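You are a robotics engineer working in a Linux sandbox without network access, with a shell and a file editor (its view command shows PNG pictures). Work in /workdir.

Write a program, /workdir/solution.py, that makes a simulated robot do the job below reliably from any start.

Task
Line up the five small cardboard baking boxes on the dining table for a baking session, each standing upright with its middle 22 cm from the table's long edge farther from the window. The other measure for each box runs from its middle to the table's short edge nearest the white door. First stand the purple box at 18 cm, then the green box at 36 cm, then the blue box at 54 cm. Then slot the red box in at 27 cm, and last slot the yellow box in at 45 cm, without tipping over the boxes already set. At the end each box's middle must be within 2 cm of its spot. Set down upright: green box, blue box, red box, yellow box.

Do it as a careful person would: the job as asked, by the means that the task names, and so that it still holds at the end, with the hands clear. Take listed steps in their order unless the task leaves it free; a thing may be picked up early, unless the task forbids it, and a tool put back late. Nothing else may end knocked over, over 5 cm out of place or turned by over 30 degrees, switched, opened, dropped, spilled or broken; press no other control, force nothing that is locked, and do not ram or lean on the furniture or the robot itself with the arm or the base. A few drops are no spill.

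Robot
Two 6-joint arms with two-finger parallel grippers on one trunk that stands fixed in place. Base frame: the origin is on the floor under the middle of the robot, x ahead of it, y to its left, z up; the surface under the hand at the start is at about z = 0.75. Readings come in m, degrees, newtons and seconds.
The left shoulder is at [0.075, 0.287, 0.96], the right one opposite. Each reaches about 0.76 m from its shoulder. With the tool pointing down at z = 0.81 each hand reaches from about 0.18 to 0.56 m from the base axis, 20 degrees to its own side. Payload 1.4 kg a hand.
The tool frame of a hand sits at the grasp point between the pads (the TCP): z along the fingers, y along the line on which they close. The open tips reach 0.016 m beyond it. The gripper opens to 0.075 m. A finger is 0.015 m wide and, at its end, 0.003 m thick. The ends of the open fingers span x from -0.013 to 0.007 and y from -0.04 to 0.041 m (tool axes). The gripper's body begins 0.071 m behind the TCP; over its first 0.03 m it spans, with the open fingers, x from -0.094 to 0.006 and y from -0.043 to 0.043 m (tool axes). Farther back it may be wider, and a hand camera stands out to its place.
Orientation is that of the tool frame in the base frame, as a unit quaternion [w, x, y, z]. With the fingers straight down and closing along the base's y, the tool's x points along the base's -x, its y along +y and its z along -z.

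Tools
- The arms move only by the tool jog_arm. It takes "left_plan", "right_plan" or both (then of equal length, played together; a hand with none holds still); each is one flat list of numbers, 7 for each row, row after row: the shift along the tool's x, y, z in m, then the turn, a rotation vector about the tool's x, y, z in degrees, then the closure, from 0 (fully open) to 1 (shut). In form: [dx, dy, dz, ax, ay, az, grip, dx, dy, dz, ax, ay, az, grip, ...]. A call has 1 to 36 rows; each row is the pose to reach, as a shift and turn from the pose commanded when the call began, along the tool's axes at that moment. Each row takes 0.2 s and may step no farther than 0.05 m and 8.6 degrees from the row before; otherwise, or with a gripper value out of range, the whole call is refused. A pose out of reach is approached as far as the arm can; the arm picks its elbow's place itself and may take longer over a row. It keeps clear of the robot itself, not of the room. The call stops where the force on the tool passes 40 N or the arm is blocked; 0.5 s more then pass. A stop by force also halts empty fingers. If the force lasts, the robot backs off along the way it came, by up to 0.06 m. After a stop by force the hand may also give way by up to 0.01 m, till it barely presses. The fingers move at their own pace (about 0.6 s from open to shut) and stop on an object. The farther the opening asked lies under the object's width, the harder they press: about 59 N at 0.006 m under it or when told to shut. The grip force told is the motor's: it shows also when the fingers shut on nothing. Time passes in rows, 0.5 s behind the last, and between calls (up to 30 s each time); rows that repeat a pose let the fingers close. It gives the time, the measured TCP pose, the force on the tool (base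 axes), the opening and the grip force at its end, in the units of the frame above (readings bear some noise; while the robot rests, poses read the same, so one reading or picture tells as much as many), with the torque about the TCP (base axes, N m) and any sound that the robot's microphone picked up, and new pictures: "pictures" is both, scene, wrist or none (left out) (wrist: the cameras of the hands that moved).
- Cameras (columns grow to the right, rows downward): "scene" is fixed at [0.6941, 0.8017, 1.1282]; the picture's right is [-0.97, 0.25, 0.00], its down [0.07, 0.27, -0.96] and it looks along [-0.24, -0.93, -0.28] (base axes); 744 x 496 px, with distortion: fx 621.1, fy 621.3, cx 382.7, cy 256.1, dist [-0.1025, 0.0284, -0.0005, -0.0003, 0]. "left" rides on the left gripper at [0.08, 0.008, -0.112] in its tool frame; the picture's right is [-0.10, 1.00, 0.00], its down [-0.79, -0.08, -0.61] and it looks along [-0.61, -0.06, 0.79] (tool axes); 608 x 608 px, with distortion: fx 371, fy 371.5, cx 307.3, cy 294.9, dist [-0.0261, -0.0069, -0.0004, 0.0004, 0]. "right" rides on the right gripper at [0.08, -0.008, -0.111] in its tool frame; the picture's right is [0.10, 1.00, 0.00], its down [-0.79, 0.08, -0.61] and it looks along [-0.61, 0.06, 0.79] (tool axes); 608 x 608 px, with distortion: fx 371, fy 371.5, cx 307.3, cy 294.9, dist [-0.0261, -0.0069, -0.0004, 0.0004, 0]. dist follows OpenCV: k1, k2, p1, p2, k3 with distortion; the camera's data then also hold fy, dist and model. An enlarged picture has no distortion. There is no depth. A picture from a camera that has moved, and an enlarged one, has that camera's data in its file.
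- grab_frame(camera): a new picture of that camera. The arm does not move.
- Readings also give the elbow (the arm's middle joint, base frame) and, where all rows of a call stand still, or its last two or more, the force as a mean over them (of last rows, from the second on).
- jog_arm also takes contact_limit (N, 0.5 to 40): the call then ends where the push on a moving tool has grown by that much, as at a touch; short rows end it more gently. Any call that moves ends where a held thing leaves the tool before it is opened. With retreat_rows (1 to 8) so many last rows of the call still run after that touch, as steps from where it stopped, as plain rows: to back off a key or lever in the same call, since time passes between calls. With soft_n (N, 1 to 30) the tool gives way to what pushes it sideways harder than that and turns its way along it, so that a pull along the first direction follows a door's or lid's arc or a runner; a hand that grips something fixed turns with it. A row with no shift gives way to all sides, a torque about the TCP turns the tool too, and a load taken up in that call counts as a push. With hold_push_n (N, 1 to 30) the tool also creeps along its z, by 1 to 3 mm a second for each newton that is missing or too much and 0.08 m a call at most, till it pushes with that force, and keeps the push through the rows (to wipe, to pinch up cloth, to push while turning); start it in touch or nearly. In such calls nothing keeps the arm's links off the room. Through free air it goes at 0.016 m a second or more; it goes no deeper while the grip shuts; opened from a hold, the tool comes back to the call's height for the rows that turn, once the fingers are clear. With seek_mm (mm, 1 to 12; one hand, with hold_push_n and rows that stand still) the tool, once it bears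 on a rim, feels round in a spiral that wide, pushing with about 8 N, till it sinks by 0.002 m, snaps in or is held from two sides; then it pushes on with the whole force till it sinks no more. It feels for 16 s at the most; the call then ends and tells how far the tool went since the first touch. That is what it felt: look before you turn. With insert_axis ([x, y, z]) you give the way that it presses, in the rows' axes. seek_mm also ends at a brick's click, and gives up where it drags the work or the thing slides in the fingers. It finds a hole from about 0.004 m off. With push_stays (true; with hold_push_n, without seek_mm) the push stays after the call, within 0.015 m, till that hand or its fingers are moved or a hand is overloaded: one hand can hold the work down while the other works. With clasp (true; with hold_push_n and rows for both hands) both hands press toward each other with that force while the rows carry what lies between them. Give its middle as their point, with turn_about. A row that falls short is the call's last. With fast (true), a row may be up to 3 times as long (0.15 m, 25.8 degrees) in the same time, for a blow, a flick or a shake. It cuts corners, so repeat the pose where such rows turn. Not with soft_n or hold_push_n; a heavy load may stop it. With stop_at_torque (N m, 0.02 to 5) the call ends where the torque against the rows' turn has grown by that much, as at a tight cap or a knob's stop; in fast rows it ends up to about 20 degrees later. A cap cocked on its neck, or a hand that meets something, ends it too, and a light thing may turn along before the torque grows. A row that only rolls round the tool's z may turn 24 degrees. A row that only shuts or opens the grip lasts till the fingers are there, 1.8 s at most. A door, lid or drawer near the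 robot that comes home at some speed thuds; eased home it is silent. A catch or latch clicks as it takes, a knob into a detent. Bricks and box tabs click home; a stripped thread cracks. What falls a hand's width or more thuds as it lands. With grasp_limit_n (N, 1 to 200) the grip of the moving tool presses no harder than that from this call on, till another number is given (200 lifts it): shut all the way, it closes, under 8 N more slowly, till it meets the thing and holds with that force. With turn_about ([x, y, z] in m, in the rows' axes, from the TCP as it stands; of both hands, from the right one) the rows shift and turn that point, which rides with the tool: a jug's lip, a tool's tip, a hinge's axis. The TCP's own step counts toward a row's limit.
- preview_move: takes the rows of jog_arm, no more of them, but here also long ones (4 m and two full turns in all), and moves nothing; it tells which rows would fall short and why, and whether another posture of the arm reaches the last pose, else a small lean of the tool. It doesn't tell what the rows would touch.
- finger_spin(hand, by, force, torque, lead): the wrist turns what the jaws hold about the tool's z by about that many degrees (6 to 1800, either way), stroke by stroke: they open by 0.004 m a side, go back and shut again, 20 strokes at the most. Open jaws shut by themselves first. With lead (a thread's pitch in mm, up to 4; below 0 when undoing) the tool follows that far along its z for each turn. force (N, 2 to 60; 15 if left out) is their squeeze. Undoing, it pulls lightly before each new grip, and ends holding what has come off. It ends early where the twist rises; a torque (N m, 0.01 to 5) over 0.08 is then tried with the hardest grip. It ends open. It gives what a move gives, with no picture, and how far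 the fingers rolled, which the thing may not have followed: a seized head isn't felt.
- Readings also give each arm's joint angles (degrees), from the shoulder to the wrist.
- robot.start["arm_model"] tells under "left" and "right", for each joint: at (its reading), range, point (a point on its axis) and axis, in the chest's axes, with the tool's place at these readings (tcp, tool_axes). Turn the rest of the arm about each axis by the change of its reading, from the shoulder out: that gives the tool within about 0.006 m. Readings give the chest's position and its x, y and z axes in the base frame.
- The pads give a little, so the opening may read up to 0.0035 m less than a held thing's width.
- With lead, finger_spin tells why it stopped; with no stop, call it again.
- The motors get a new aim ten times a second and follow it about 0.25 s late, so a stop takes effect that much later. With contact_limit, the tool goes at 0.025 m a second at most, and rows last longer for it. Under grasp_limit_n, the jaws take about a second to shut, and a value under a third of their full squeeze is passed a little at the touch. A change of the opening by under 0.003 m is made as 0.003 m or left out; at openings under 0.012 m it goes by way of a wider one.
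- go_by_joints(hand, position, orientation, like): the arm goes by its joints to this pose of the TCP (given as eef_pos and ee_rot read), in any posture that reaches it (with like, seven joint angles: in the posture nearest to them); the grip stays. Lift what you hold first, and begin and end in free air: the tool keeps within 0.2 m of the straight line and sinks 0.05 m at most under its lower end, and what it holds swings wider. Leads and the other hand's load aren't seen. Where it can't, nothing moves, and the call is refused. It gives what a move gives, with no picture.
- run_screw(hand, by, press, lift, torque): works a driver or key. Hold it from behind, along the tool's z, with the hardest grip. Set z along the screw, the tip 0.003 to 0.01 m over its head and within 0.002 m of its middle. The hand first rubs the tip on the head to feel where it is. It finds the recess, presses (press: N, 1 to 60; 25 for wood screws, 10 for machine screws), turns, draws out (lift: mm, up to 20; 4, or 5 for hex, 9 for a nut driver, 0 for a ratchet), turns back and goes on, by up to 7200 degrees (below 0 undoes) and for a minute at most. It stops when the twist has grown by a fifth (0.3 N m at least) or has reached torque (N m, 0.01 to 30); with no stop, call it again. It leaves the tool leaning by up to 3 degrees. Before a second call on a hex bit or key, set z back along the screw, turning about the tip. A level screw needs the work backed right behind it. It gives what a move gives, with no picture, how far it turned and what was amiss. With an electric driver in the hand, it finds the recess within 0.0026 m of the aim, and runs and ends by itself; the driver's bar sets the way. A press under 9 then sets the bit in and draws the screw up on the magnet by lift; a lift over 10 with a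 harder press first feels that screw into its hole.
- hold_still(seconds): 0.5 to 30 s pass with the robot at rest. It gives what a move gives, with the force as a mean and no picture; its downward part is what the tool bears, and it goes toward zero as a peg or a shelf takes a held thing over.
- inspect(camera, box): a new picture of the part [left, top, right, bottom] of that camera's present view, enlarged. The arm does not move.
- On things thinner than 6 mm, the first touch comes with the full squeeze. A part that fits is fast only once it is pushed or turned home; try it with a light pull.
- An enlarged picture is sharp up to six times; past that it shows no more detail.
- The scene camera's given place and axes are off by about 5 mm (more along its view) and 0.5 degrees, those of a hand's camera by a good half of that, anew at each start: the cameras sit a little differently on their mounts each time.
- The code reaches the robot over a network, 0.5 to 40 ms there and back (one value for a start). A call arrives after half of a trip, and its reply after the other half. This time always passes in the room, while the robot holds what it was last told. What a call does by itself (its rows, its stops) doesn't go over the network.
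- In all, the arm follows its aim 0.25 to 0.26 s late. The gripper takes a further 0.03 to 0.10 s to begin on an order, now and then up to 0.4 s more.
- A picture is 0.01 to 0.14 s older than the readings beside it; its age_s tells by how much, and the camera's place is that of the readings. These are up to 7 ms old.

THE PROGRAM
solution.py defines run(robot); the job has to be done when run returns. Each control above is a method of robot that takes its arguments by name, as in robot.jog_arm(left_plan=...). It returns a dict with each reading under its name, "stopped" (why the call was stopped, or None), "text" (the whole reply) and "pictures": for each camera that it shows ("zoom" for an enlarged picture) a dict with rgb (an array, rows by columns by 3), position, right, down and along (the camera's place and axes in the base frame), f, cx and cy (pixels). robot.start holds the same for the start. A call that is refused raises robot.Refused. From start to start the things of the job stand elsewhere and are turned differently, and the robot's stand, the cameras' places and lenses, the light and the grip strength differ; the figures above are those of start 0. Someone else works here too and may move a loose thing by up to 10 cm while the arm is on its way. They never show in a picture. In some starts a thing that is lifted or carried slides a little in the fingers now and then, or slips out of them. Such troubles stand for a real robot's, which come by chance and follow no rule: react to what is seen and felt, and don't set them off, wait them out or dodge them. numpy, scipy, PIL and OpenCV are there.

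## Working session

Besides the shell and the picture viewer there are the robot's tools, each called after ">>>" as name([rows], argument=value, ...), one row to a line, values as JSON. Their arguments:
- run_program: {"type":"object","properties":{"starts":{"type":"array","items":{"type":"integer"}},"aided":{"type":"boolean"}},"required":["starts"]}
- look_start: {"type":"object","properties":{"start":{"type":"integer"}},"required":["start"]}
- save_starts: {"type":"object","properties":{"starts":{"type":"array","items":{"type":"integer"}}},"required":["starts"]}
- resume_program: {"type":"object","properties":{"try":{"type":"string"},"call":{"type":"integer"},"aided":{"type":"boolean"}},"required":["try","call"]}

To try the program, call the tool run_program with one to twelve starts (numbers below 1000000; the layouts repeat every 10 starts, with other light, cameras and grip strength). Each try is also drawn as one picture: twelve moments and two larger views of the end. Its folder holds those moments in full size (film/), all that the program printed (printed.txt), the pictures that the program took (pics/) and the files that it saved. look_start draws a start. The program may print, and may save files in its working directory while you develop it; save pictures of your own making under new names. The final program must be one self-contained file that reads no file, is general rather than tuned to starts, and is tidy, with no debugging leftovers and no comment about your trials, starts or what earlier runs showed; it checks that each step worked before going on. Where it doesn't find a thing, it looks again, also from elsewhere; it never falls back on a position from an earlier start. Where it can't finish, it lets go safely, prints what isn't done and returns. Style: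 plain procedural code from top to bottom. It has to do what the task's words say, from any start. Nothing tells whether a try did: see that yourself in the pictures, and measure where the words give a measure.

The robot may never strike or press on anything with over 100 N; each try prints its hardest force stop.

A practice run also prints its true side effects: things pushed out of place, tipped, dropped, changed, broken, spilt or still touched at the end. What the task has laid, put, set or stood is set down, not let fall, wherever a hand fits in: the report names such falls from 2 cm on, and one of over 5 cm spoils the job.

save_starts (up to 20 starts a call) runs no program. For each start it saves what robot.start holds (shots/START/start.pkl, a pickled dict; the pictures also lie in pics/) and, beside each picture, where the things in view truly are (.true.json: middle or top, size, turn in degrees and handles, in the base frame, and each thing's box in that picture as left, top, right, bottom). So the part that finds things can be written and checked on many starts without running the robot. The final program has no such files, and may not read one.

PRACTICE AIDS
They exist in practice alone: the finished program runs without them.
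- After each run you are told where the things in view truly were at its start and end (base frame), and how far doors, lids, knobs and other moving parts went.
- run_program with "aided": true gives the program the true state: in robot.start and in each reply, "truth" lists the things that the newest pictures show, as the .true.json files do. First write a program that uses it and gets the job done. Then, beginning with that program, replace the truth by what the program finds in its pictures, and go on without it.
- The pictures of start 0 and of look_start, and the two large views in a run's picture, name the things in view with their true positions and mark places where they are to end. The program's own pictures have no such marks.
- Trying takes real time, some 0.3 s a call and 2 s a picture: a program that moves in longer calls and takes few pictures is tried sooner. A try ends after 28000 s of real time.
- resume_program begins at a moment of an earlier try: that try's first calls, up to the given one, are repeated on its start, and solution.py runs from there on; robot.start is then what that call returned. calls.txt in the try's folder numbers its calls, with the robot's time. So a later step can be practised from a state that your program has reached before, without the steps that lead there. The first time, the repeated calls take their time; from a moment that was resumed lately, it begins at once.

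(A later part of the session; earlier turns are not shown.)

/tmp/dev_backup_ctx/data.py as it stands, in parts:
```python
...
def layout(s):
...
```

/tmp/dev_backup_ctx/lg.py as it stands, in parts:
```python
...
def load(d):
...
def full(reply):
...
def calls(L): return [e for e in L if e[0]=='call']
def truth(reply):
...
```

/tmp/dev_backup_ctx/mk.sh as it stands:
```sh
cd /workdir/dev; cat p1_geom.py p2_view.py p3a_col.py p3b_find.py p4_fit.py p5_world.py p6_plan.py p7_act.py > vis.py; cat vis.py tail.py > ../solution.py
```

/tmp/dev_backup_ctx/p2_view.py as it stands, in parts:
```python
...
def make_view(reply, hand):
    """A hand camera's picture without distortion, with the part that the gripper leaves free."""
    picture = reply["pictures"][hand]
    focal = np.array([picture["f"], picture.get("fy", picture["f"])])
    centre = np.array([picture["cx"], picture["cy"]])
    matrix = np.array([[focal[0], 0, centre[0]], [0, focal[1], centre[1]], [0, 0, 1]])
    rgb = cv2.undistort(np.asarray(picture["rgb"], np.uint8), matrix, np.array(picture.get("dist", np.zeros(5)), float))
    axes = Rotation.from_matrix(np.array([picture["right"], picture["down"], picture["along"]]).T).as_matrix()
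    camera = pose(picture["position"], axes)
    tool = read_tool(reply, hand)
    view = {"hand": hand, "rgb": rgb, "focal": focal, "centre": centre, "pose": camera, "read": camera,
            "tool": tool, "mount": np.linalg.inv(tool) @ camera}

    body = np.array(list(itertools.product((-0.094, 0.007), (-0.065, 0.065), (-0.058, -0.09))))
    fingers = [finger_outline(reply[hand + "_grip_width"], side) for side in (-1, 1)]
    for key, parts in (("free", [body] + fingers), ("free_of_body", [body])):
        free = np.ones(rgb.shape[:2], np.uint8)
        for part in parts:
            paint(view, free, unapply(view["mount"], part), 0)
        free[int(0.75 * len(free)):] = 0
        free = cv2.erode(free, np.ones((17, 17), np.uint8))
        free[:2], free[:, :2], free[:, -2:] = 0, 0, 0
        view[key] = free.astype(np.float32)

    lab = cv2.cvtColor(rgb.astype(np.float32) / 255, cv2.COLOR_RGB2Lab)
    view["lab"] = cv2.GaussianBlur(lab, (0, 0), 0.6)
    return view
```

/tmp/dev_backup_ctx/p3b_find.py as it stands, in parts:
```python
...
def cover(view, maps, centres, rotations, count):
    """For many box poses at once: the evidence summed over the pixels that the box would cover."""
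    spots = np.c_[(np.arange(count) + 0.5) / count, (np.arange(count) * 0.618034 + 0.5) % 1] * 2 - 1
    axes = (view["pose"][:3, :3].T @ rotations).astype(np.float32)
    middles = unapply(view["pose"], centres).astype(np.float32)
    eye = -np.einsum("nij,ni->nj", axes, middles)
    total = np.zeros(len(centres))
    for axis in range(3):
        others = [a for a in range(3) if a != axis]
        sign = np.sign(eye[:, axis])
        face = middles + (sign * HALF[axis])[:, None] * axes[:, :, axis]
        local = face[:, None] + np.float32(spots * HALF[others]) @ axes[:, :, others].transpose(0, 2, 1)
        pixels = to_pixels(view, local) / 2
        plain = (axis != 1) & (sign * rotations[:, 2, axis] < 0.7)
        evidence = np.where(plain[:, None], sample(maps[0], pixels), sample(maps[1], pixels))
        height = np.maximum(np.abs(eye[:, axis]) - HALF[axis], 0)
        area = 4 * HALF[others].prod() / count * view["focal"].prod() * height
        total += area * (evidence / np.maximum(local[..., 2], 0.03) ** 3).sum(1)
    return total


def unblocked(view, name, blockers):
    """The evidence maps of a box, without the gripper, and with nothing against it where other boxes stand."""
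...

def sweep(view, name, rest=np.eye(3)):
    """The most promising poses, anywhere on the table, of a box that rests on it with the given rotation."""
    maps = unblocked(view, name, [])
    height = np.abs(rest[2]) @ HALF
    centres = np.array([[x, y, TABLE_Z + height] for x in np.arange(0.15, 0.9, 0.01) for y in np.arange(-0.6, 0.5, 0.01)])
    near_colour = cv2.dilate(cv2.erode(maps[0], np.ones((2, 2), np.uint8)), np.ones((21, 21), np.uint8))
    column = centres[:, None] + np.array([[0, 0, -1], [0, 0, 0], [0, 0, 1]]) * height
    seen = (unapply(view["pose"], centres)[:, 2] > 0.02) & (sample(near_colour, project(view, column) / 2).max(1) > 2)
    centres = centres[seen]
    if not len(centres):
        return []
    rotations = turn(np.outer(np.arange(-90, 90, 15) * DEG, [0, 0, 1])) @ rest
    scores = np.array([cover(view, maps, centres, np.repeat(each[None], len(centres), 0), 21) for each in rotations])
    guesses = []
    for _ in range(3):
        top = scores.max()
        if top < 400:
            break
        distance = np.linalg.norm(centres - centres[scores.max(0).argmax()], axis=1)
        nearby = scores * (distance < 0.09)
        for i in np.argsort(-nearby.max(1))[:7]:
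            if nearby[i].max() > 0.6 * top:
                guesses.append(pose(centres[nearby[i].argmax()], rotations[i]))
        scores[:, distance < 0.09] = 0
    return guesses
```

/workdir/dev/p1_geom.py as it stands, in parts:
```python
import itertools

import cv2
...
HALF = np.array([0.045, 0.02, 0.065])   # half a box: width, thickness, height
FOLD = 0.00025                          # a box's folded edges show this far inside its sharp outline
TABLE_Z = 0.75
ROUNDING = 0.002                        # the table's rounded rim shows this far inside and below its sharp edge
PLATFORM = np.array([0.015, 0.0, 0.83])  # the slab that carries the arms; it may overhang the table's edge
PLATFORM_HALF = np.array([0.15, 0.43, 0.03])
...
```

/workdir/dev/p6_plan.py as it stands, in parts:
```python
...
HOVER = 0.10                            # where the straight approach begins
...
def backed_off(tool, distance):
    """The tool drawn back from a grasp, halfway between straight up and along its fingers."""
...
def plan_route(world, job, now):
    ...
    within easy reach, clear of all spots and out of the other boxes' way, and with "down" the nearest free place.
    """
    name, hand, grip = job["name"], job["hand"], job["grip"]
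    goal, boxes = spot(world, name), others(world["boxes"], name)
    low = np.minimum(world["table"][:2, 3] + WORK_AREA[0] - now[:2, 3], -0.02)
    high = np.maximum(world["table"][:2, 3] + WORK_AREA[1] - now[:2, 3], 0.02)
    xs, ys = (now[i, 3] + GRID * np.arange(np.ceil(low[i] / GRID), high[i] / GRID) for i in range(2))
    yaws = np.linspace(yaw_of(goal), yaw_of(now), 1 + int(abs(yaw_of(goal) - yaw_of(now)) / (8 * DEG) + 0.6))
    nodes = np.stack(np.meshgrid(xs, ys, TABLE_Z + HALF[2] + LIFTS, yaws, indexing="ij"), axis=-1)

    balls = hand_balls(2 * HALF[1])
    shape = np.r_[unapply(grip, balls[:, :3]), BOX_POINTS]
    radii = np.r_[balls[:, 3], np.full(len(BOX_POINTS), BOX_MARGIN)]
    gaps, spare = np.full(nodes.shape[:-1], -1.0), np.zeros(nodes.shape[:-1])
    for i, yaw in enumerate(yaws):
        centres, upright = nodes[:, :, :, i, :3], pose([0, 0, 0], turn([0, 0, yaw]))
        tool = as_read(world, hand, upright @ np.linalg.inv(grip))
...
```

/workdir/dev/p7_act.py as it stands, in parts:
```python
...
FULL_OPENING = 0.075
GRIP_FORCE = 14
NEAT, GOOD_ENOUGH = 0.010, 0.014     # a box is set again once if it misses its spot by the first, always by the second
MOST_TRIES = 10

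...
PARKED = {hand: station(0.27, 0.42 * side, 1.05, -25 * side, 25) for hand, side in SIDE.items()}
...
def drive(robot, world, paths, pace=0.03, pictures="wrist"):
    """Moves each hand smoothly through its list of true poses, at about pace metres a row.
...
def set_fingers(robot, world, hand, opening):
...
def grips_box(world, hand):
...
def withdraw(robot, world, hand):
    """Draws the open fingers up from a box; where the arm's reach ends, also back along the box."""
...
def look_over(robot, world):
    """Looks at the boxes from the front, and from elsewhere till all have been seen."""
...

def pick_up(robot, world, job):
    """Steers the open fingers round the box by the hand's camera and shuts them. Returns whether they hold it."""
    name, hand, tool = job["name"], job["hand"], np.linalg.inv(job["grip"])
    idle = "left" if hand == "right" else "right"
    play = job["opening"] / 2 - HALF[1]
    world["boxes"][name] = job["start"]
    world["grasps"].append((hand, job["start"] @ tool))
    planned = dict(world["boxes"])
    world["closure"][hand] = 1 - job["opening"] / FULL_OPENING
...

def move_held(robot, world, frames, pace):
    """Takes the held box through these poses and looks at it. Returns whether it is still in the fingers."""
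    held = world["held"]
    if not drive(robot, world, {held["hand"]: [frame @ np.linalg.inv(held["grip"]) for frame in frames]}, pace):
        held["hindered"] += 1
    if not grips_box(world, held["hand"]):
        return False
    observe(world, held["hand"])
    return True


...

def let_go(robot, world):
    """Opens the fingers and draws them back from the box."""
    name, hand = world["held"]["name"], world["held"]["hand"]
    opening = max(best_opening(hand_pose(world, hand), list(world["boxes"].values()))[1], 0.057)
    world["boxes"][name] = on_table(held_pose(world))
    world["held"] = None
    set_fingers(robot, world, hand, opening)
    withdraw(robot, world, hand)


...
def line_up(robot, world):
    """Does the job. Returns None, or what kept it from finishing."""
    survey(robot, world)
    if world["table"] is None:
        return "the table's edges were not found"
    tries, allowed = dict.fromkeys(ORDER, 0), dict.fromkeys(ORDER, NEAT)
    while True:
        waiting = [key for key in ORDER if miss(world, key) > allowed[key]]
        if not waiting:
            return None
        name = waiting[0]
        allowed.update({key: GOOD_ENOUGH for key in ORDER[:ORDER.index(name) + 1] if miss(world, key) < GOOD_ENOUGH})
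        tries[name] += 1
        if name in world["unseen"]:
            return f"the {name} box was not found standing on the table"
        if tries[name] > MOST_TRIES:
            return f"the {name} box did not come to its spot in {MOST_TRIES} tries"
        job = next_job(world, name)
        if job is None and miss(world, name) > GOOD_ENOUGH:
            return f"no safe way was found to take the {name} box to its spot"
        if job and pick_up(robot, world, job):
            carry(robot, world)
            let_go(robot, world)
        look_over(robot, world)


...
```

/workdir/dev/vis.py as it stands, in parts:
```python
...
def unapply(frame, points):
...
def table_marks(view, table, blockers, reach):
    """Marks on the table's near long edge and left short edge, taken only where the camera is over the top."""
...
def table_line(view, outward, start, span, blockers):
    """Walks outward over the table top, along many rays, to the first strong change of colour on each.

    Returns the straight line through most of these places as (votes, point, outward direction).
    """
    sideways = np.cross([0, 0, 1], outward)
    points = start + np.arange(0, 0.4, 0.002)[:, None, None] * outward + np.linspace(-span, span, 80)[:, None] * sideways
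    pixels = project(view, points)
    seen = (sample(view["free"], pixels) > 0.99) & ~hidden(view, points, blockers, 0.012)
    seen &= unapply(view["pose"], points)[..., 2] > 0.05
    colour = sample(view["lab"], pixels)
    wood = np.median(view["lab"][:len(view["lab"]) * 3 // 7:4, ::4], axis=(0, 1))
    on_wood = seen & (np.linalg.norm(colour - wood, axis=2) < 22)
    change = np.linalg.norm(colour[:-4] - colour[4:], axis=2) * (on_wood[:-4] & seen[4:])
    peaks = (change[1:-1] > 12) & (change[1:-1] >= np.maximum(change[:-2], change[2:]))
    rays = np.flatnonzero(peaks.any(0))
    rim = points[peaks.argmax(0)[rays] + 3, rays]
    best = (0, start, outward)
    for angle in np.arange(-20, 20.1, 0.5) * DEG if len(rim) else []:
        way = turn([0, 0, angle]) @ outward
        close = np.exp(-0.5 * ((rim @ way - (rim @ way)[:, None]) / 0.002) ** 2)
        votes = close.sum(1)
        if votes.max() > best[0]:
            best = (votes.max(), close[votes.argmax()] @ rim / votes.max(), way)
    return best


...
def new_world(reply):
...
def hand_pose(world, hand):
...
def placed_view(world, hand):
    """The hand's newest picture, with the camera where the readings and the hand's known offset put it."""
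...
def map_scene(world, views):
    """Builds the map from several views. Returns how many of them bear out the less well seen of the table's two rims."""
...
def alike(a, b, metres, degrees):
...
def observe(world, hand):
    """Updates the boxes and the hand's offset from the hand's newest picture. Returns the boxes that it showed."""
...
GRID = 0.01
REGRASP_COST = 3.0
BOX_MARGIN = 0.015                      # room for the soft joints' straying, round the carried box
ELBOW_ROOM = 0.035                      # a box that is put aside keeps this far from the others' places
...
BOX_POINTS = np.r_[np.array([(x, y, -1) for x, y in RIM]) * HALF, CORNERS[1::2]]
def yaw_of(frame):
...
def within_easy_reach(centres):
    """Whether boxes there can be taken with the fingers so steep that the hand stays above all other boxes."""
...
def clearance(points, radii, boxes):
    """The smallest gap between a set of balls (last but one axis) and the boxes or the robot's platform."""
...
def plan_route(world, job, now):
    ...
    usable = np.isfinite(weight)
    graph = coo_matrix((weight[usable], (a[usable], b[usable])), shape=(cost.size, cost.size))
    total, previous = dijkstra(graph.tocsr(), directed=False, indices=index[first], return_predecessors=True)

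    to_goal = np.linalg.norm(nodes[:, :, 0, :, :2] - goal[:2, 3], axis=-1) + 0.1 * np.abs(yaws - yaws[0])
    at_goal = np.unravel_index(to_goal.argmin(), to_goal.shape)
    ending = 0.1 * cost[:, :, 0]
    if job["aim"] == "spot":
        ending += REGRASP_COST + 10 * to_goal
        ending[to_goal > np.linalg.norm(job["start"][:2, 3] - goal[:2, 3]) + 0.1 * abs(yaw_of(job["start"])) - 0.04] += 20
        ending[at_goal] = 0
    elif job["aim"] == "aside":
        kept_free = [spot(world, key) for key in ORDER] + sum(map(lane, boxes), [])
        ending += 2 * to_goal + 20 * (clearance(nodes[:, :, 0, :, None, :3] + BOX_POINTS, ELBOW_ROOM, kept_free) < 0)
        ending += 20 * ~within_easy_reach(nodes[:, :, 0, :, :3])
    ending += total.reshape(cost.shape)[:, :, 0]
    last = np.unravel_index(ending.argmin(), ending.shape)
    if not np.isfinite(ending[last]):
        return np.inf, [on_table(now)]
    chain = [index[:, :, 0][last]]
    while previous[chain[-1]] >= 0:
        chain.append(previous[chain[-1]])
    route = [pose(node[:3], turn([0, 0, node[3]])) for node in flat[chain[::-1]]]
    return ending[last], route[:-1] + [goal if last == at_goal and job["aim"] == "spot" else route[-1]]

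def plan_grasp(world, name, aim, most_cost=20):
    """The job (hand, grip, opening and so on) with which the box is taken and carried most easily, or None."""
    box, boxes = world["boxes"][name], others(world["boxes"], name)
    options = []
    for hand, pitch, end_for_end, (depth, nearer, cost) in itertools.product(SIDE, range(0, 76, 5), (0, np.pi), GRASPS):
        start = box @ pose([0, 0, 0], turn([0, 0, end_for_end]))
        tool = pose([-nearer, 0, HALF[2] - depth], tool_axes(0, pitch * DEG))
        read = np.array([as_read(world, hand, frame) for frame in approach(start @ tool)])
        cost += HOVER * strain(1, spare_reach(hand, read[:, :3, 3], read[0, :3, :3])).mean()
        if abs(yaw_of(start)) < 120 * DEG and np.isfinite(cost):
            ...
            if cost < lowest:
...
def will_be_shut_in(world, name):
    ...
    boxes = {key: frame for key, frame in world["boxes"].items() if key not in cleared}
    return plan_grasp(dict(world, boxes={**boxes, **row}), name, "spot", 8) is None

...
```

```bash
cd /workdir/dev; export OMP_NUM_THREADS=1 OPENBLAS_NUM_THREADS=1; python rep.py 013_start78 0 32 | cut -c1-170; echo ...; python rep.py 013_start78 92 142 | cut -c1-170; wc -l t18.out; grep FAIL t18.out
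```

```text
1 survey t2
2 survey t7
3 survey t10 map 3 5 cpu17.9
== red left p35 off-0 o75 cpu2.2
4 pick_up t34 |ry do[1 0 0]
5 pick_up t36 l[617 287 913] e[5 3 7] F[-1, -1, 1] w75 |ry do[1 0 0]
6 pick_up t38 l[630 285 845] e[-1 1 -5] F[-6, 0, 0] w75 |ry do[-0 1 -1]
7 pick_up t39 l[631 283 845] e[1 -0 -5] F[2, 1, 1] w75 |ry do[-0 1 -0]
8 pick_up t41 l[629 283 844] e[-2 0 -6] F[1, -1, -2] w75 |ry do[-0 0 -0]
9 set_finge t44 l[628 283 844] e[-0 0 -0] F[5, 0, 1] w39
10 carry t46 l[621 283 859] e[-8 -0 -14] F[-2, 0, -4] w39 |ry do[-0 -0 -1] dg[-2 0 2 0.2] z14 tilt3
11 carry t47 l[626 283 874] e[0 -0 1] F[5, 0, -2] w40 |ry do[0 -1 0] dg[18 -0 24 -0.4] z0 tilt0
12 carry t49 l[627 284 900] e[-2 -1 -3] F[1, 0, -4] w39 |ry do[0 -1 -0] dg[-1 0 1 -0.0] z26 tilt0
13 carry t51 l[618 284 906] e[1 1 5] F[9, 0, 0] w39 |ry do[1 -0 0] dg[0 0 0 -0.0] z32 tilt1
14 set_down t54 l[616 284 878] e[2 -0 6] F[2, 0, -1] w39 |ry do[1 0 1] dg[0 -0 -0 -0.1] z5 tilt1
15 set_down t55 l[616 284 876] e[1 1 6] F[-3, 0, -2] w39 |ry do[0 -1 0] dg[-0 -0 -0 -0.1] z3 tilt1
16 set_finge t57 l[618 284 879] e[2 -0 3] F[-5, 1, 0] w75
17 withdraw t59 l[592 284 968] e[2 0 -7] F[0, 0, -2] w75
18 look_over t62 |pby do[-2 0 0] |pgbry do[-0 1 -0]
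== red left p45 off0 o75 cpu2.9
19 pick_up t69 |ry do[1 1 2]
20 pick_up t71 l[598 283 904] e[2 0 2] F[-5, 0, 0] w75 |ry do[-0 0 -0]
21 pick_up t74 l[620 282 846] e[-0 -1 -1] F[-5, 0, 1] w75 |ry do[1 0 -0]
22 set_finge t77 l[622 281 846] e[2 -0 0] F[-2, -1, 1] w39
23 carry t78 l[613 281 851] e[-9 0 -24] F[-2, 0, -4] w39 |ry do[-0 1 -0] dg[-0 -1 0 0.2] z3 tilt3
24 carry t81 l[621 282 872] e[-3 0 -3] F[-1, 0, -4] w39 |ry do[-0 -1 0] dg[0 -0 0 0.0] z24 tilt1
25 carry t84 l[564 236 878] e[4 4 3] F[6, -1, -2] w39 |ry do[0 2 0] dg[0 -0 -0 -0.0] z32 tilt1
26 carry t86 l[553 235 870] e[-1 -0 -1] F[4, 0, -5] w39 |ry do[0 0 -0] dg[-0 0 0 -0.1] z24 tilt0
27 set_down t88 l[555 235 855] e[4 -1 12] F[4, -1, 1] w39 |ry do[-0 -0 1] dg[0 -0 -0 0.2] z9 tilt2
28 set_down t90 l[554 235 847] e[2 -1 5] F[-3, -1, 2] w39 |ry do[1 -1 -1] dg[-0 0 0 0.2] z1 tilt1
29 set_finge t93 l[554 235 847] e[-0 0 0] F[1, 0, 1] w74
30 withdraw t95 l[520 235 930] e[2 -0 -10] F[0, 1, -3] w74
31 look_over t97 |pbry do[-0 -1 -3] |pgbry do[1 0 0]
== yellow left p40 off0 o75 cpu2.4
32 pick_up t104 |gy do[-4 -5 1]
...
92 carry t279 l[550 237 878] e[-1 0 0] F[0, -1, -5] w39 |ry do[1 -0 0] dg[-0 0 -0 0.4] z30 tilt0
93 carry t283 l[462 269 883] e[2 2 4] F[4, 0, -1] w39 |ry do[1 3 2] dg[0 -0 1 0.1] z36 tilt1
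94 carry t287 l[373 268 876] e[1 -1 -0] F[3, 0, -1] w39 |pr do[-1 1 -0] dg[-0 0 -1 -0.3] z29 tilt1
95 carry t291 l[291 200 874] e[-2 3 -2] F[-3, 2, -2] w39 |gr do[-1 -4 2] dg[0 0 0 -0.0] z26 tilt1
96 carry t295 l[323 101 872] e[2 1 3] F[-3, 3, -3] w39 |pgr do[-3 -2 -3] dg[1 -0 4 -1.1] z20 tilt2
97 carry t298 l[424 87 878] e[1 -3 2] F[-3, 2, -2] w39 |pgr do[-1 -1 -1] dg[0 0 -0 0.1] z25 tilt0
98 carry t300 l[436 88 879] e[-0 -1 1] F[-6, 4, -3] w39 |pgr do[-0 -0 -0] dg[-1 -0 0 -0.1] z26 tilt0
99 set_down t303 l[437 88 854] e[2 -1 4] F[-1, 0, 0] w39 |pgr do[0 0 0] dg[0 -0 -0 0.1] z2 tilt0
100 set_finge t305 l[437 88 854] e[-0 -0 -0] F[-2, 1, 0] w74
101 withdraw t307 l[420 89 944] e[1 2 -8] F[0, 0, -3] w74
102 look_over t309 |pgbry do[2 3 1] |pgbr do[0 1 -0]
== yellow left p30 off0 o75 cpu0.9
103 pick_up t314 |y do[-1 -3 1]
104 pick_up t316 l[549 114 912] e[2 -2 3] F[-5, 1, 0] w74 |y do[0 -0 0]
105 pick_up t319 l[564 117 854] e[1 1 3] F[0, -2, 2] w74 |y do[-0 0 -0]
106 set_finge t324 l[563 118 848] e[-1 1 -6] F[-2, 1, -1] w39
107 carry t326 l[556 121 864] e[-7 2 -19] F[6, -3, 1] w39 |py do[0 0 -1] dg[3 0 9 -2.4] z0 tilt1
108 carry t328 l[564 117 904] e[0 -1 11] F[-3, 0, -2] w39 |y do[0 0 0] dg[0 0 0 -0.2] z40 tilt1
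109 carry t331 l[573 206 878] e[-1 -1 -12] F[6, -2, -2] w39 |y do[0 0 0] dg[0 0 3 -1.0] z12 tilt1
110 carry t335 l[515 268 895] e[1 1 0] F[6, -1, -2] w39 |y do[0 0 0] dg[-1 -0 0 -0.3] z31 tilt1
111 carry t339 l[415 269 898] e[0 2 2] F[4, -1, -2] w39 |py do[3 7 1] dg[1 0 0 0.3] z33 tilt0
112 carry t343 l[319 238 894] e[4 -1 -0] F[3, 0, -2] w39 |ry do[1 -2 1] dg[0 -0 -0 -0.1] z30 tilt1 cpu1.9
113 carry t348 l[287 140 889] e[-3 2 -1] F[-2, 3, -4] w39 |gy do[-1 -4 -0] dg[2 0 5 -1.6] z19 tilt1
114 carry t351 l[290 41 896] e[3 1 1] F[-1, 4, -3] w39 |pby do[-4 -2 -2] dg[2 -0 6 -1.4] z18 tilt1
115 set_down t354 l[292 39 878] e[0 -1 3] F[-2, 2, -2] w39 |pby do[-1 -0 -0] dg[-0 0 0 -0.0] z0 tilt0 cpu1.8
116 set_finge t357 l[293 39 878] e[0 0 0] F[-2, 3, 0] w74
117 withdraw t359 l[272 35 971] e[-0 -2 -6] F[0, 1, -2] w74
118 look_over t361 |pgbry do[4 4 1] |pgbry do[-0 1 -0]
== yellow right p20 off0 o75 cpu1.8
119 pick_up t366 |pgbry do[3 -3 -4]
120 pick_up t368 r[281 36 919] e[2 4 5] F[0, 0, 2] w75 |pgbry do[1 -0 -0]
121 pick_up t370 r[290 36 856] e[1 2 1] F[0, 1, 1] w75 |y do[-1 0 0] cpu1.7
122 set_finge t375 r[290 34 853] e[0 -2 -3] F[-2, -1, 1] w39
123 carry t377 r[286 28 870] e[-4 -5 -16] F[1, 0, -4] w39 |pby do[0 -0 -1] dg[-2 4 -2 -0.3] z16 tilt3
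124 carry t378 r[290 31 887] e[1 1 3] F[0, 4, -2] w39 |pby do[-1 0 0] dg[-0 0 -0 -0.1] z33 tilt0
125 carry t382 r[300 -58 882] e[-0 1 0] F[2, 4, -2] w39 |pbry do[-0 1 2] dg[1 -0 5 -2.1] z25 tilt2
126 carry t386 r[383 -96 892] e[-9 2 9] F[4, 3, 0] w7 STOP stopped in row 9 (right hand): the held thing left the tool; the commanded pose 
127 set_finge t387 r[382 -95 892] e[-0 0 -0] F[1, 0, 0] w75
128 withdraw t389 r[367 -97 984] e[1 -1 -6] F[0, -1, -2] w75
129 look_over t392 |pgbr do[1 2 -0] |pgbry do[-1 3 2] yellow moved[-84 7]
== yellow right p20 off0 o75 cpu1.8
130 pick_up t397 |pgbry do[1 -3 -1]
131 pick_up t399 r[291 -85 913] e[-0 1 1] F[0, -1, 2] w75 |pgbry do[0 -0 -0]
132 pick_up t401 r[301 -85 854] e[0 1 1] F[0, 1, 2] w75 |ry do[-1 0 -0] cpu1.8
133 set_finge t406 r[300 -86 851] e[-1 -2 -3] F[0, 0, 1] w39
134 carry t408 r[296 -91 871] e[-4 -4 -11] F[1, 0, -3] w39 |bry do[0 -0 -0] dg[-3 3 -1 -0.6] z21 tilt1 cpu2.0
135 carry t413 r[395 -98 882] e[-0 3 7] F[-4, -2, -2] w39 |gby do[1 -0 0] dg[-0 0 -0 -0.1] z32 tilt1
136 carry t415 r[437 -98 877] e[1 1 1] F[-5, -2, -3] w39 |gby do[0 -0 0] dg[0 -0 0 0.0] z27 tilt1
137 set_down t418 r[439 -99 852] e[1 1 4] F[-1, 1, -1] w39 |gby do[1 -0 0] dg[0 0 -0 0.3] z2 tilt0
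138 set_finge t420 r[441 -99 852] e[2 -0 0] F[-4, -2, 0] w74
139 withdraw t422 r[424 -100 942] e[-0 -1 -9] F[1, 0, -3] w74
140 look_over t424 |pgbry do[0 0 -0] |pgbry do[-2 4 1]
141 run t426
142 run t428
101 t18.out
```

```bash
cd /workdir/dev; pgrep -af t18; wc -l t18.out; tail -2 t18.out; grep 'a[0-9]' t18.out | cut -d'|' -f2- | awk '{print}' | grep -v 'y[LR][0-9]* c[0-9.]*$'; grep -E 'c[5-9]\.|c1[0-9]\.' t18.out | cut -c1-250
```

```text
103 t18.out
ok   211 tab 0.17 0.30 p0.496,-0.046 g0.521,-0.131 b0.652,-0.307 r0.491,0.164 y0.606,-0.001 | yLa40 c1.2 | rLa20 c0.5 | pR30 c0.4 | gR20 c0.2 | bR35 c0.4 | rL20 c0.7 | yR35 c0.6
ok   212 tab 0.17 0.40 p0.556,0.072 g0.488,-0.159 b0.669,-0.193 r0.518,0.285 y0.634,0.200 | pL30 c0.3 | gR20 c0.3 | bR40 c0.4 | rL20 c0.8 | yL35 c0.6
ok   121 tab 0.22 0.30 p0.592,-0.023 g0.632,-0.172 b0.526,-0.298 r0.525,0.173 y0.585,0.078 | pR40 c0.6 | gR35 c0.3 | bR20 c0.2 | rL20 c1.0 | yL30 c5.0 | yR20 c0.1
ok   130 tab 0.22 0.30 p0.537,-0.112 g0.511,-0.191 b0.549,-0.382 r0.706,0.094 y0.570,0.036 | pR35 c0.4 | gR20 c0.2 | bR20 c0.2 | rL50 c2.0 | yL30 c5.0 | yR20 c0.1
ok   165 tab 0.17 0.40 p0.620,0.093 g0.639,-0.162 b0.439,-0.123 r0.669,0.322 y0.596,0.200 | pL40 c0.3 | gR35 c0.7 | bR20 c0.1 | rL40 c5.3 | rL10 c0.6 | yL30 c0.6
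ok   166 tab 0.22 0.30 p0.655,-0.100 g0.707,-0.179 b0.573,-0.390 r0.587,0.219 y0.587,0.095 | pR45 c0.4 | gR50 c0.4 | bR25 c0.3 | rL25 c0.6 | yL30 c5.0 | yR20 c0.1
```

```bash
cd /workdir/dev; export OMP_NUM_THREADS=1 OPENBLAS_NUM_THREADS=1; python - <<'EOF'
def sub(path,*pairs):
    s=open(path).read()
    for a,b in pairs:
        assert s.count(a)==1,(path,a,s.count(a))
        s=s.replace(a,b)
    open(path,'w').write(s)

sub('p1_geom.py',('import itertools\n','''"""Lines up five baking boxes on the dining table.

The hand cameras map the table's corner and the boxes: a box is found by its colour and then measured by its edges.
The same edges show where a hand truly is, which the soft joints' readings do not, so every approach, carry and
set-down is steered by pictures. After each move the robot looks over all boxes and decides what to move next.
"""
import itertools
'''))

sub('p3b_find.py',
('''def sweep(view, name, rest=np.eye(3)):
    """The most promising poses, anywhere on the table, of a box that rests on it with the given rotation."""
    maps = unblocked(view, name, [])
    height = np.abs(rest[2]) @ HALF
    centres = np.array([[x, y, TABLE_Z + height] for x in np.arange(0.15, 0.9, 0.01) for y in np.arange(-0.6, 0.5, 0.01)])
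''','''def sweep(view, name):
    """The most promising poses of a box that stands anywhere on the table."""
    maps = unblocked(view, name, [])
    centres = np.array(list(itertools.product(np.arange(0.15, 0.9, 0.01), np.arange(-0.6, 0.5, 0.01), [STANDING_Z])))
'''),
("[0, 0, 1]]) * height\n","[0, 0, 1]]) * HALF[2]\n"),
("[0, 0, 1])) @ rest\n","[0, 0, 1]))\n"))
sub('p1_geom.py',("TABLE_Z = 0.75\n","TABLE_Z = 0.75\nSTANDING_Z = TABLE_Z + HALF[2]\n"))
s=open('p6_plan.py').read().replace("TABLE_Z + HALF[2]","STANDING_Z"); open('p6_plan.py','w').write(s)

s=open('p7_act.py').read()
a=s.index('def pick_up('); b=s.index('def move_held(')
s=s[:a]+'''def before_grasp(world, job, distance):
    """The pose of the tool at this distance before the job's grasp."""
    return backed_off(world["boxes"][job["name"]] @ np.linalg.inv(job["grip"]), distance)


def aim_error(world, job, distance):
    """How far the hand is from that pose: along the box, across it and in height."""
    return np.abs((hand_pose(world, job["hand"]) - before_grasp(world, job, distance))[:3, 3] @ job["start"][:3, :3])


def unmoved(world, planned):
    return all(alike(world["boxes"][name], frame, 0.015, 6) for name, frame in planned.items())


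def hover_over(robot, world, job, planned):
    """Brings the open fingers just over the box. Returns False if it isn't seen, or the boxes have been moved."""
    name, hand = job["name"], job["hand"]
    idle = "left" if hand == "right" else "right"
    world["closure"][hand] = 1 - job["opening"] / FULL_OPENING
    for distance in (HOVER, 1.4 * HOVER, 1.8 * HOVER):
        drive(robot, world, {hand: [before_grasp(world, job, distance)], idle: [PARKED[idle]]})
        seen = name in observe(world, hand)
        if seen:
            break
    if not seen or not unmoved(world, planned):
        return False
    play = job["opening"] / 2 - HALF[1]
    for _ in range(4):
        drive(robot, world, {hand: [before_grasp(world, job, JUST_OVER)]}, 0.015)
        if name not in observe(world, hand) or not unmoved(world, planned):
            return False
        if np.all(aim_error(world, job, JUST_OVER) < [0.010, 0.3 * play + 0.001, 0.012]):
            break
    return aim_error(world, job, JUST_OVER)[1] < play


def pick_up(robot, world, job):
    """Steers the open fingers round the box by the hand's camera and shuts them. Returns whether they hold it."""
    name, hand = job["name"], job["hand"]
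    world["boxes"][name] = job["start"]
    world["grasps"].append((hand, before_grasp(world, job, 0)))
    planned = dict(world["boxes"])
    if not hover_over(robot, world, job, planned):
        return False
    for _ in range(3):
        finished = drive(robot, world, {hand: [before_grasp(world, job, 0)]}, 0.01)
        observe(world, hand)
        error = aim_error(world, job, 0)
        if not finished or np.all(error < [0.008, 0.008, 0.005]) or error.max() > 0.025:
            break
    if unmoved(world, planned) and np.all(error < [0.014, 0.012, 0.010]):
        grip = np.linalg.inv(hand_pose(world, hand)) @ world["boxes"][name]
        set_fingers(robot, world, hand, 0)
        if grips_box(world, hand):
            world["held"] = dict(job, grip=grip, hindered=0)
            del world["boxes"][name]
            return True
        set_fingers(robot, world, hand, job["opening"])
    withdraw(robot, world, hand)
    return False


'''+s[b:]
s=s.replace("GRIP_FORCE = 14\n","GRIP_FORCE = 14\nJUST_OVER = 0.06                     # from a grasp, where the fingertips are just clear of the box's top\n")
s=s.replace('''    while True:
        waiting =''','''    while True:
        look_over(robot, world)
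        waiting =''').replace('''            let_go(robot, world)
        look_over(robot, world)
''','''            let_go(robot, world)
''')
open('p7_act.py','w').write(s)
EOF
sh mk.sh; awk 'length>120{print FILENAME":"FNR": "length": "$0}' p[1-7]*.py; grep -c ok t18.out; grep FAIL t18.out
```

```text
p4_fit.py:162: 123:     maps = unblocked(view, name, [frame for frame in blockers if np.linalg.norm(frame[:2, 3] - eye[:2]) < distance + 0.02])
p4_fit.py:204: 121:     points = start + np.arange(0, 0.4, 0.002)[:, None, None] * outward + np.linspace(-span, span, 80)[:, None] * sideways
p5_world.py:68: 121:     """Measures the edges anew and adjusts cameras, boxes and table together. Returns the last marks by view and name."""
p5_world.py:76: 121:             marks.update({(i, "table"): table_marks(view, table, blockers, 1.5 * reach) for i, view in enumerate(views)})
p5_world.py:123: 129:         groups = [[marks for marks in found if alike(marks["body"]["pose"], first["body"]["pose"], 0.06, 12)] for first in found]
p5_world.py:134: 122:     """Builds the map from several views. Returns how many of them bear out the less well seen of the table's two rims."""
p6_plan.py:60: 122:     """The room that a hand needs at a box, as poses of boxes: its place and, for a distant one, the stretch before it."""
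p6_plan.py:67: 122:     """The outer sides of the fingers, the gripper's body and the camera, as balls (x, y, z, radius) in the tool frame."""
p6_plan.py:161: 122:         ending[to_goal > np.linalg.norm(job["start"][:2, 3] - goal[:2, 3]) + 0.1 * abs(yaw_of(job["start"])) - 0.04] += 20
p6_plan.py:189: 123:             job = {"name": name, "aim": aim, "hand": hand, "grip": np.linalg.inv(tool), "opening": opening, "start": start}
p7_act.py:91: 123:     """Maps the table's edges and the boxes, from more places till two views bear out each edge and all boxes are found."""
110
```

```bash
cd /workdir/dev; export OMP_NUM_THREADS=1 OPENBLAS_NUM_THREADS=1; python - <<'EOF'
def sub(path,*pairs):
    s=open(path).read()
    for a,b in pairs:
        assert s.count(a)==1,(path,a,s.count(a))
        s=s.replace(a,b)
    open(path,'w').write(s)
sub('p4_fit.py',
('''    maps = unblocked(view, name, [frame for frame in blockers if np.linalg.norm(frame[:2, 3] - eye[:2]) < distance + 0.02])
''','''    nearer = [frame for frame in blockers if np.linalg.norm(frame[:2, 3] - eye[:2]) < distance + 0.02]
    maps = unblocked(view, name, nearer)
'''),
('''    sideways = np.cross([0, 0, 1], outward)
    points = start + np.arange(0, 0.4, 0.002)[:, None, None] * outward + np.linspace(-span, span, 80)[:, None] * sideways
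''','''    starts = start + np.linspace(-span, span, 80)[:, None] * np.cross([0, 0, 1], outward)
    points = starts + np.arange(0, 0.4, 0.002)[:, None, None] * outward
'''))
sub('p5_world.py',
('"""Measures the edges anew and adjusts cameras, boxes and table together. Returns the last marks by view and name."""','"""Measures the edges anew and adjusts cameras, boxes and table together. Returns the marks by view and name."""'),
('''            marks.update({(i, "table"): table_marks(view, table, blockers, 1.5 * reach) for i, view in enumerate(views)})
''','''            for i, view in enumerate(views):
                marks[i, "table"] = table_marks(view, table, blockers, 1.5 * reach)
'''),
('''        groups = [[marks for marks in found if alike(marks["body"]["pose"], first["body"]["pose"], 0.06, 12)] for first in found]
''','''        groups = [[marks for marks in found if alike(marks["body"]["pose"], first["body"]["pose"], 0.06, 12)]
                  for first in found]
'''),
('"""Builds the map from several views. Returns how many of them bear out the less well seen of the table\'s two rims."""','"""Builds the map from several views. Returns how many of them bear out the less well seen rim of the table."""'))
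sub('p6_plan.py',
('"""The room that a hand needs at a box, as poses of boxes: its place and, for a distant one, the stretch before it."""','"""The room that a hand needs at a box, as poses of boxes: its place and, if it is far, the stretch before it."""'),
('"""The outer sides of the fingers, the gripper\'s body and the camera, as balls (x, y, z, radius) in the tool frame."""','"""The fingers\' outer sides, the gripper\'s body and the camera, as balls (x, y, z, radius) in the tool frame."""'),
('''        ending += REGRASP_COST + 10 * to_goal
        ending[to_goal > np.linalg.norm(job["start"][:2, 3] - goal[:2, 3]) + 0.1 * abs(yaw_of(job["start"])) - 0.04] += 20
''','''        at_first = np.linalg.norm(job["start"][:2, 3] - goal[:2, 3]) + 0.1 * abs(yaw_of(job["start"]))
        ending += REGRASP_COST + 10 * to_goal + RULED_OUT * (to_goal > at_first - 0.04)
'''),
('''        ending += 2 * to_goal + 20 * (clearance(nodes[:, :, 0, :, None, :3] + BOX_POINTS, ELBOW_ROOM, kept_free) < 0)
        ending += 20 * ~within_easy_reach(nodes[:, :, 0, :, :3])
''','''        in_the_way = clearance(nodes[:, :, 0, :, None, :3] + BOX_POINTS, ELBOW_ROOM, kept_free) < 0
        ending += 2 * to_goal + RULED_OUT * (in_the_way | ~within_easy_reach(nodes[:, :, 0, :, :3]))
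'''),
('REGRASP_COST = 3.0\n','REGRASP_COST, AWKWARD, RULED_OUT = 3.0, 8.0, 20.0   # costs, in metres of free travel\n'),
('most_cost=20','most_cost=RULED_OUT'),
('name, "spot", 8) is None','name, "spot", AWKWARD) is None'),
('''            job = {"name": name, "aim": aim, "hand": hand, "grip": np.linalg.inv(tool), "opening": opening, "start": start}
''','''            job = {"name": name, "aim": aim, "hand": hand, "start": start, "grip": np.linalg.inv(tool),
                   "opening": opening}
'''))
s=open('p7_act.py').read()
s=s.replace('"""Maps the table\'s edges and the boxes, from more places till two views bear out each edge and all boxes are found."""','"""Maps the table and the boxes, from more places till two views bear out each rim and all boxes are found."""')
a=s.index('def pick_up('); b=s.index('def move_held(')
s=s[:a]+'''def reach_round(robot, world, job):
    """Lowers the open fingers round the box. Returns whether they are seen to be in place."""
    for _ in range(3):
        finished = drive(robot, world, {job["hand"]: [before_grasp(world, job, 0)]}, 0.01)
        observe(world, job["hand"])
        error = aim_error(world, job, 0)
        if not finished or np.all(error < [0.008, 0.008, 0.005]) or error.max() > 0.025:
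            break
    return np.all(error < [0.014, 0.012, 0.010])


def pick_up(robot, world, job):
    """Steers the open fingers round the box by the hand's camera and shuts them. Returns whether they hold it."""
    name, hand = job["name"], job["hand"]
    world["boxes"][name] = job["start"]
    world["grasps"].append((hand, before_grasp(world, job, 0)))
    planned = dict(world["boxes"])
    if hover_over(robot, world, job, planned) and reach_round(robot, world, job) and unmoved(world, planned):
        grip = np.linalg.inv(hand_pose(world, hand)) @ world["boxes"][name]
        set_fingers(robot, world, hand, 0)
        if grips_box(world, hand):
            world["held"] = dict(job, grip=grip, hindered=0)
            del world["boxes"][name]
            return True
        set_fingers(robot, world, hand, job["opening"])
    withdraw(robot, world, hand)
    return False


'''+s[b:]
open('p7_act.py','w').write(s)
EOF
sh mk.sh; awk 'length>120{print FILENAME":"FNR": "length": "$0}' p[1-7]*.py; python - <<'EOF'
import ast,re
src=open('vis.py').read(); t=ast.parse(src)
names=[n.name for n in t.body if isinstance(n,ast.FunctionDef)]+[x.id for n in t.body if isinstance(n,ast.Assign) for tg in n.targets for x in ast.walk(tg) if isinstance(x,ast.Name)]
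for n in names:
    if len(re.findall(r'\b'+n+r'\b',src))<2: print('unused',n)
for f in t.body:
    if isinstance(f,ast.FunctionDef):
        st={x.id for x in ast.walk(f) if isinstance(x,ast.Name) and isinstance(x.ctx,ast.Store)}|{a.arg for a in f.args.args}
        ld={x.id for x in ast.walk(f) if isinstance(x,ast.Name) and isinstance(x.ctx,ast.Load)}
        if st-ld-{'_'}: print(f.name,'unused locals',st-ld-{'_'})
        if st&set(names): print(f.name,'shadows',st&set(names))
for k in set(re.findall(r'"([a-z_]+)"',src)):
    if src.count('"%s"'%k)+len(re.findall(r'\b%s='%k,src))<2: print('key once',k)
EOF
python t18.py - 10000 10005 5 60 | cut -d'|' -f2-
```

```text
unused run
cover shadows {'others'}
key once stopped
key once _ee_rot
key once position
key once fy
key once cy
key once read
key once cx
key once along
key once text
key once _eef_pos
key once ij
key once wrist
key once dist
 pR35 c0.4 | gR30 c0.4 | bR45 c0.4 | rL30 c0.7 | yL35 c4.9 | yR20 c0.1
 pL55 c0.9 | gR55 c0.4 | bR20 c0.2 | rL25 c1.1 | yL35 c1.2
 yLa55 c1.0 | pR40 c0.4 | gR20 c0.2 | bR25 c0.3 | rL20 c0.6 | yL30 c4.9 | yR20 c0.1
 rLa20 c0.5 | yRa30 c0.5 | pR55 c0.5 | gR40 c0.5 | bR25 c0.3 | rL25 c0.3 | yR20 c0.3
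```

```bash
cd /workdir/dev; export OMP_NUM_THREADS=1 OPENBLAS_NUM_THREADS=1; python - <<'EOF'
s=open('p2_view.py').read()
s=s.replace('''"pose": camera, "read": camera,
            "tool": tool, "mount"''','''"pose": camera, "tool": tool,
            "mount"''')
open('p2_view.py','w').write(s)
s=open('p3b_find.py').read()
s=s.replace("others = [a for","across = [a for").replace("HALF[others]","HALF[across]").replace("axes[:, :, others]","axes[:, :, across]")
open('p3b_find.py','w').write(s)
EOF
sh mk.sh; cat > t19.py <<'EOF'
"""survey in which one box has moved between the views"""
from lg import *
import sys,os,time
from multiprocessing import Pool
cv2.setNumThreads(1)
def one(d):
    L=load(os.path.basename(d)); s=int(d.split('start')[1]); lay,tab=layout(s); W=V.new_world(None); views=[]
    C=calls(L); later=[e for e in C if 'look_over' in e[4]][0]
    for e in [later]+C[1:3]:
        W['reply']=full(e[3]); views+=[V.placed_view(W,h) for h in V.SIDE]
    t=time.time(); ok=V.map_scene(W,views); t=time.time()-t; T=W['table']
    if T is None: return '%d no table'%s
    err=np.array([V.unapply(T,W['boxes'][k][:3,3])[:2]-(np.array(lay[k][:2])-tab) for k in W['boxes']])*1000
    W['reply']=full(later[3]); seen=[V.observe(W,h) for h in V.SIDE]; tr=truth(later[3])
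    e2={k:np.round(1000*(V.unapply(T,W['boxes'][k][:3,3])[:2]-(np.array(tr[k]['centre'][:2])-tab))).astype(int).tolist() for k in W['boxes'] if k in tr}
    return '%d ok%d n%d %s cpu%.0f after look: %s'%(s,ok,len(err),np.round(err).astype(int).tolist(),t,e2)
with Pool(2) as p:
    for x in p.imap(one,sorted(sum([glob.glob('/workdir/runs/'+a) for a in sys.argv[1:]],[]))): print(x,flush=True)
EOF
python t19.py '011_*' '012_*' '013_*'
```

```text
32 ok2 n5 [[0, -2], [0, -2], [0, -1], [0, -1], [-1, -2]] cpu15 after look: {'green': [0, -2], 'red': [0, -2], 'yellow': [0, -1], 'purple': [-2, -1], 'blue': [0, -2]}
37 no table
41 ok1 n5 [[-238, 127], [2, -2], [2, -2], [2, -1], [2, -1]] cpu22 after look: {'purple': [2, -1], 'green': [2, -2], 'blue': [1, -2], 'yellow': [2, -1], 'red': [2, -1]}
42 ok2 n5 [[-1, -1], [0, -2], [0, -1], [-1, -1], [-1, -1]] cpu17 after look: {'green': [-1, -2], 'red': [-1, -2], 'yellow': [-1, -1], 'blue': [-1, -1], 'purple': [-1, -1]}
60 ok1 n5 [[-65, 221], [-1, -2], [-2, -1], [-2, -1], [-2, -1]] cpu24 after look: {'purple': [-2, 0], 'green': [-2, -2], 'red': [-2, -1], 'yellow': [-2, -1], 'blue': [-2, -2]}
63 ok3 n5 [[-2, -3], [-2, -1], [-2, -1], [-2, -2], [-2, -1]] cpu20 after look: {'green': [-2, -2], 'red': [-2, -2], 'yellow': [-2, -1], 'purple': [-3, -2], 'blue': [-1, -2]}
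64 ok1 n5 [[-2, 0], [-2, -1], [-2, 1], [-2, 0], [-2, 1]] cpu17 after look: {'green': [-2, 0], 'blue': [-2, 0], 'red': [-2, 0], 'purple': [-3, 1], 'yellow': [-2, 0]}
65 ok1 n5 [[-139, 231], [1, -1], [1, 0], [1, -1], [1, -1]] cpu22 after look: {'purple': [1, -1], 'blue': [1, -1], 'red': [1, 0], 'yellow': [1, -1], 'green': [1, -1]}
66 ok3 n5 [[-2, -2], [-3, -1], [-3, -1], [-3, -2], [-2, -1]] cpu16 after look: {'green': [-2, -2], 'red': [-3, -1], 'yellow': [-3, -1], 'blue': [-3, -2], 'purple': [-3, -1]}
68 ok1 n5 [[0, -2], [0, -2], [-2, -2], [-1, -2], [-1, -2]] cpu21 after look: {'green': [0, -2], 'blue': [0, -2], 'red': [-1, -1], 'yellow': [0, -1], 'purple': [0, -1]}
69 ok1 n4 [[-1, -1], [-1, -1], [-1, -1], [-1, -1]] cpu26 after look: {'purple': [-2, -1], 'yellow': [-1, -1], 'green': [-1, -2], 'red': [-1, -1], 'blue': [-1, -3]}
70 ok4 n5 [[1, -2], [1, -1], [1, -2], [1, -2], [1, -2]] cpu14 after look: {'purple': [1, -2], 'red': [1, -1], 'yellow': [1, -2], 'green': [1, -2], 'blue': [1, -2]}
71 ok3 n5 [[-1, -1], [-1, -2], [0, -2], [-1, -2], [-1, -2]] cpu15 after look: {'purple': [-1, -2], 'green': [0, -2], 'blue': [0, -2], 'yellow': [-1, -2], 'red': [-2, -2]}
73 no table
75 ok1 n5 [[-1, 0], [-1, 0], [-1, 0], [-1, 0], [-2, 0]] cpu17 after look: {'purple': [-1, 0], 'green': [-1, 0], 'blue': [-1, 0], 'red': [-2, 0], 'yellow': [-2, -1]}
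78 ok3 n5 [[1, -2], [1, -2], [1, -1], [1, -2], [1, -1]] cpu19 after look: {'purple': [2, -2], 'blue': [0, -1], 'yellow': [3, -3], 'green': [2, -2], 'red': [9, 0]}
79 ok1 n5 [[0, -1], [1, -1], [1, -2], [-149, -44], [0, 0]] cpu22 after look: {'purple': [0, -1], 'green': [1, -1], 'blue': [1, -2], 'red': [0, 0], 'yellow': [0, 0]}
80 ok1 n5 [[-1, -2], [-1, -2], [-2, -1], [-168, 118], [-1, -1]] cpu25 after look: {'purple': [-1, -2], 'green': [-1, -2], 'red': [-2, -1], 'yellow': [-1, -1], 'blue': [-1, -1]}
```

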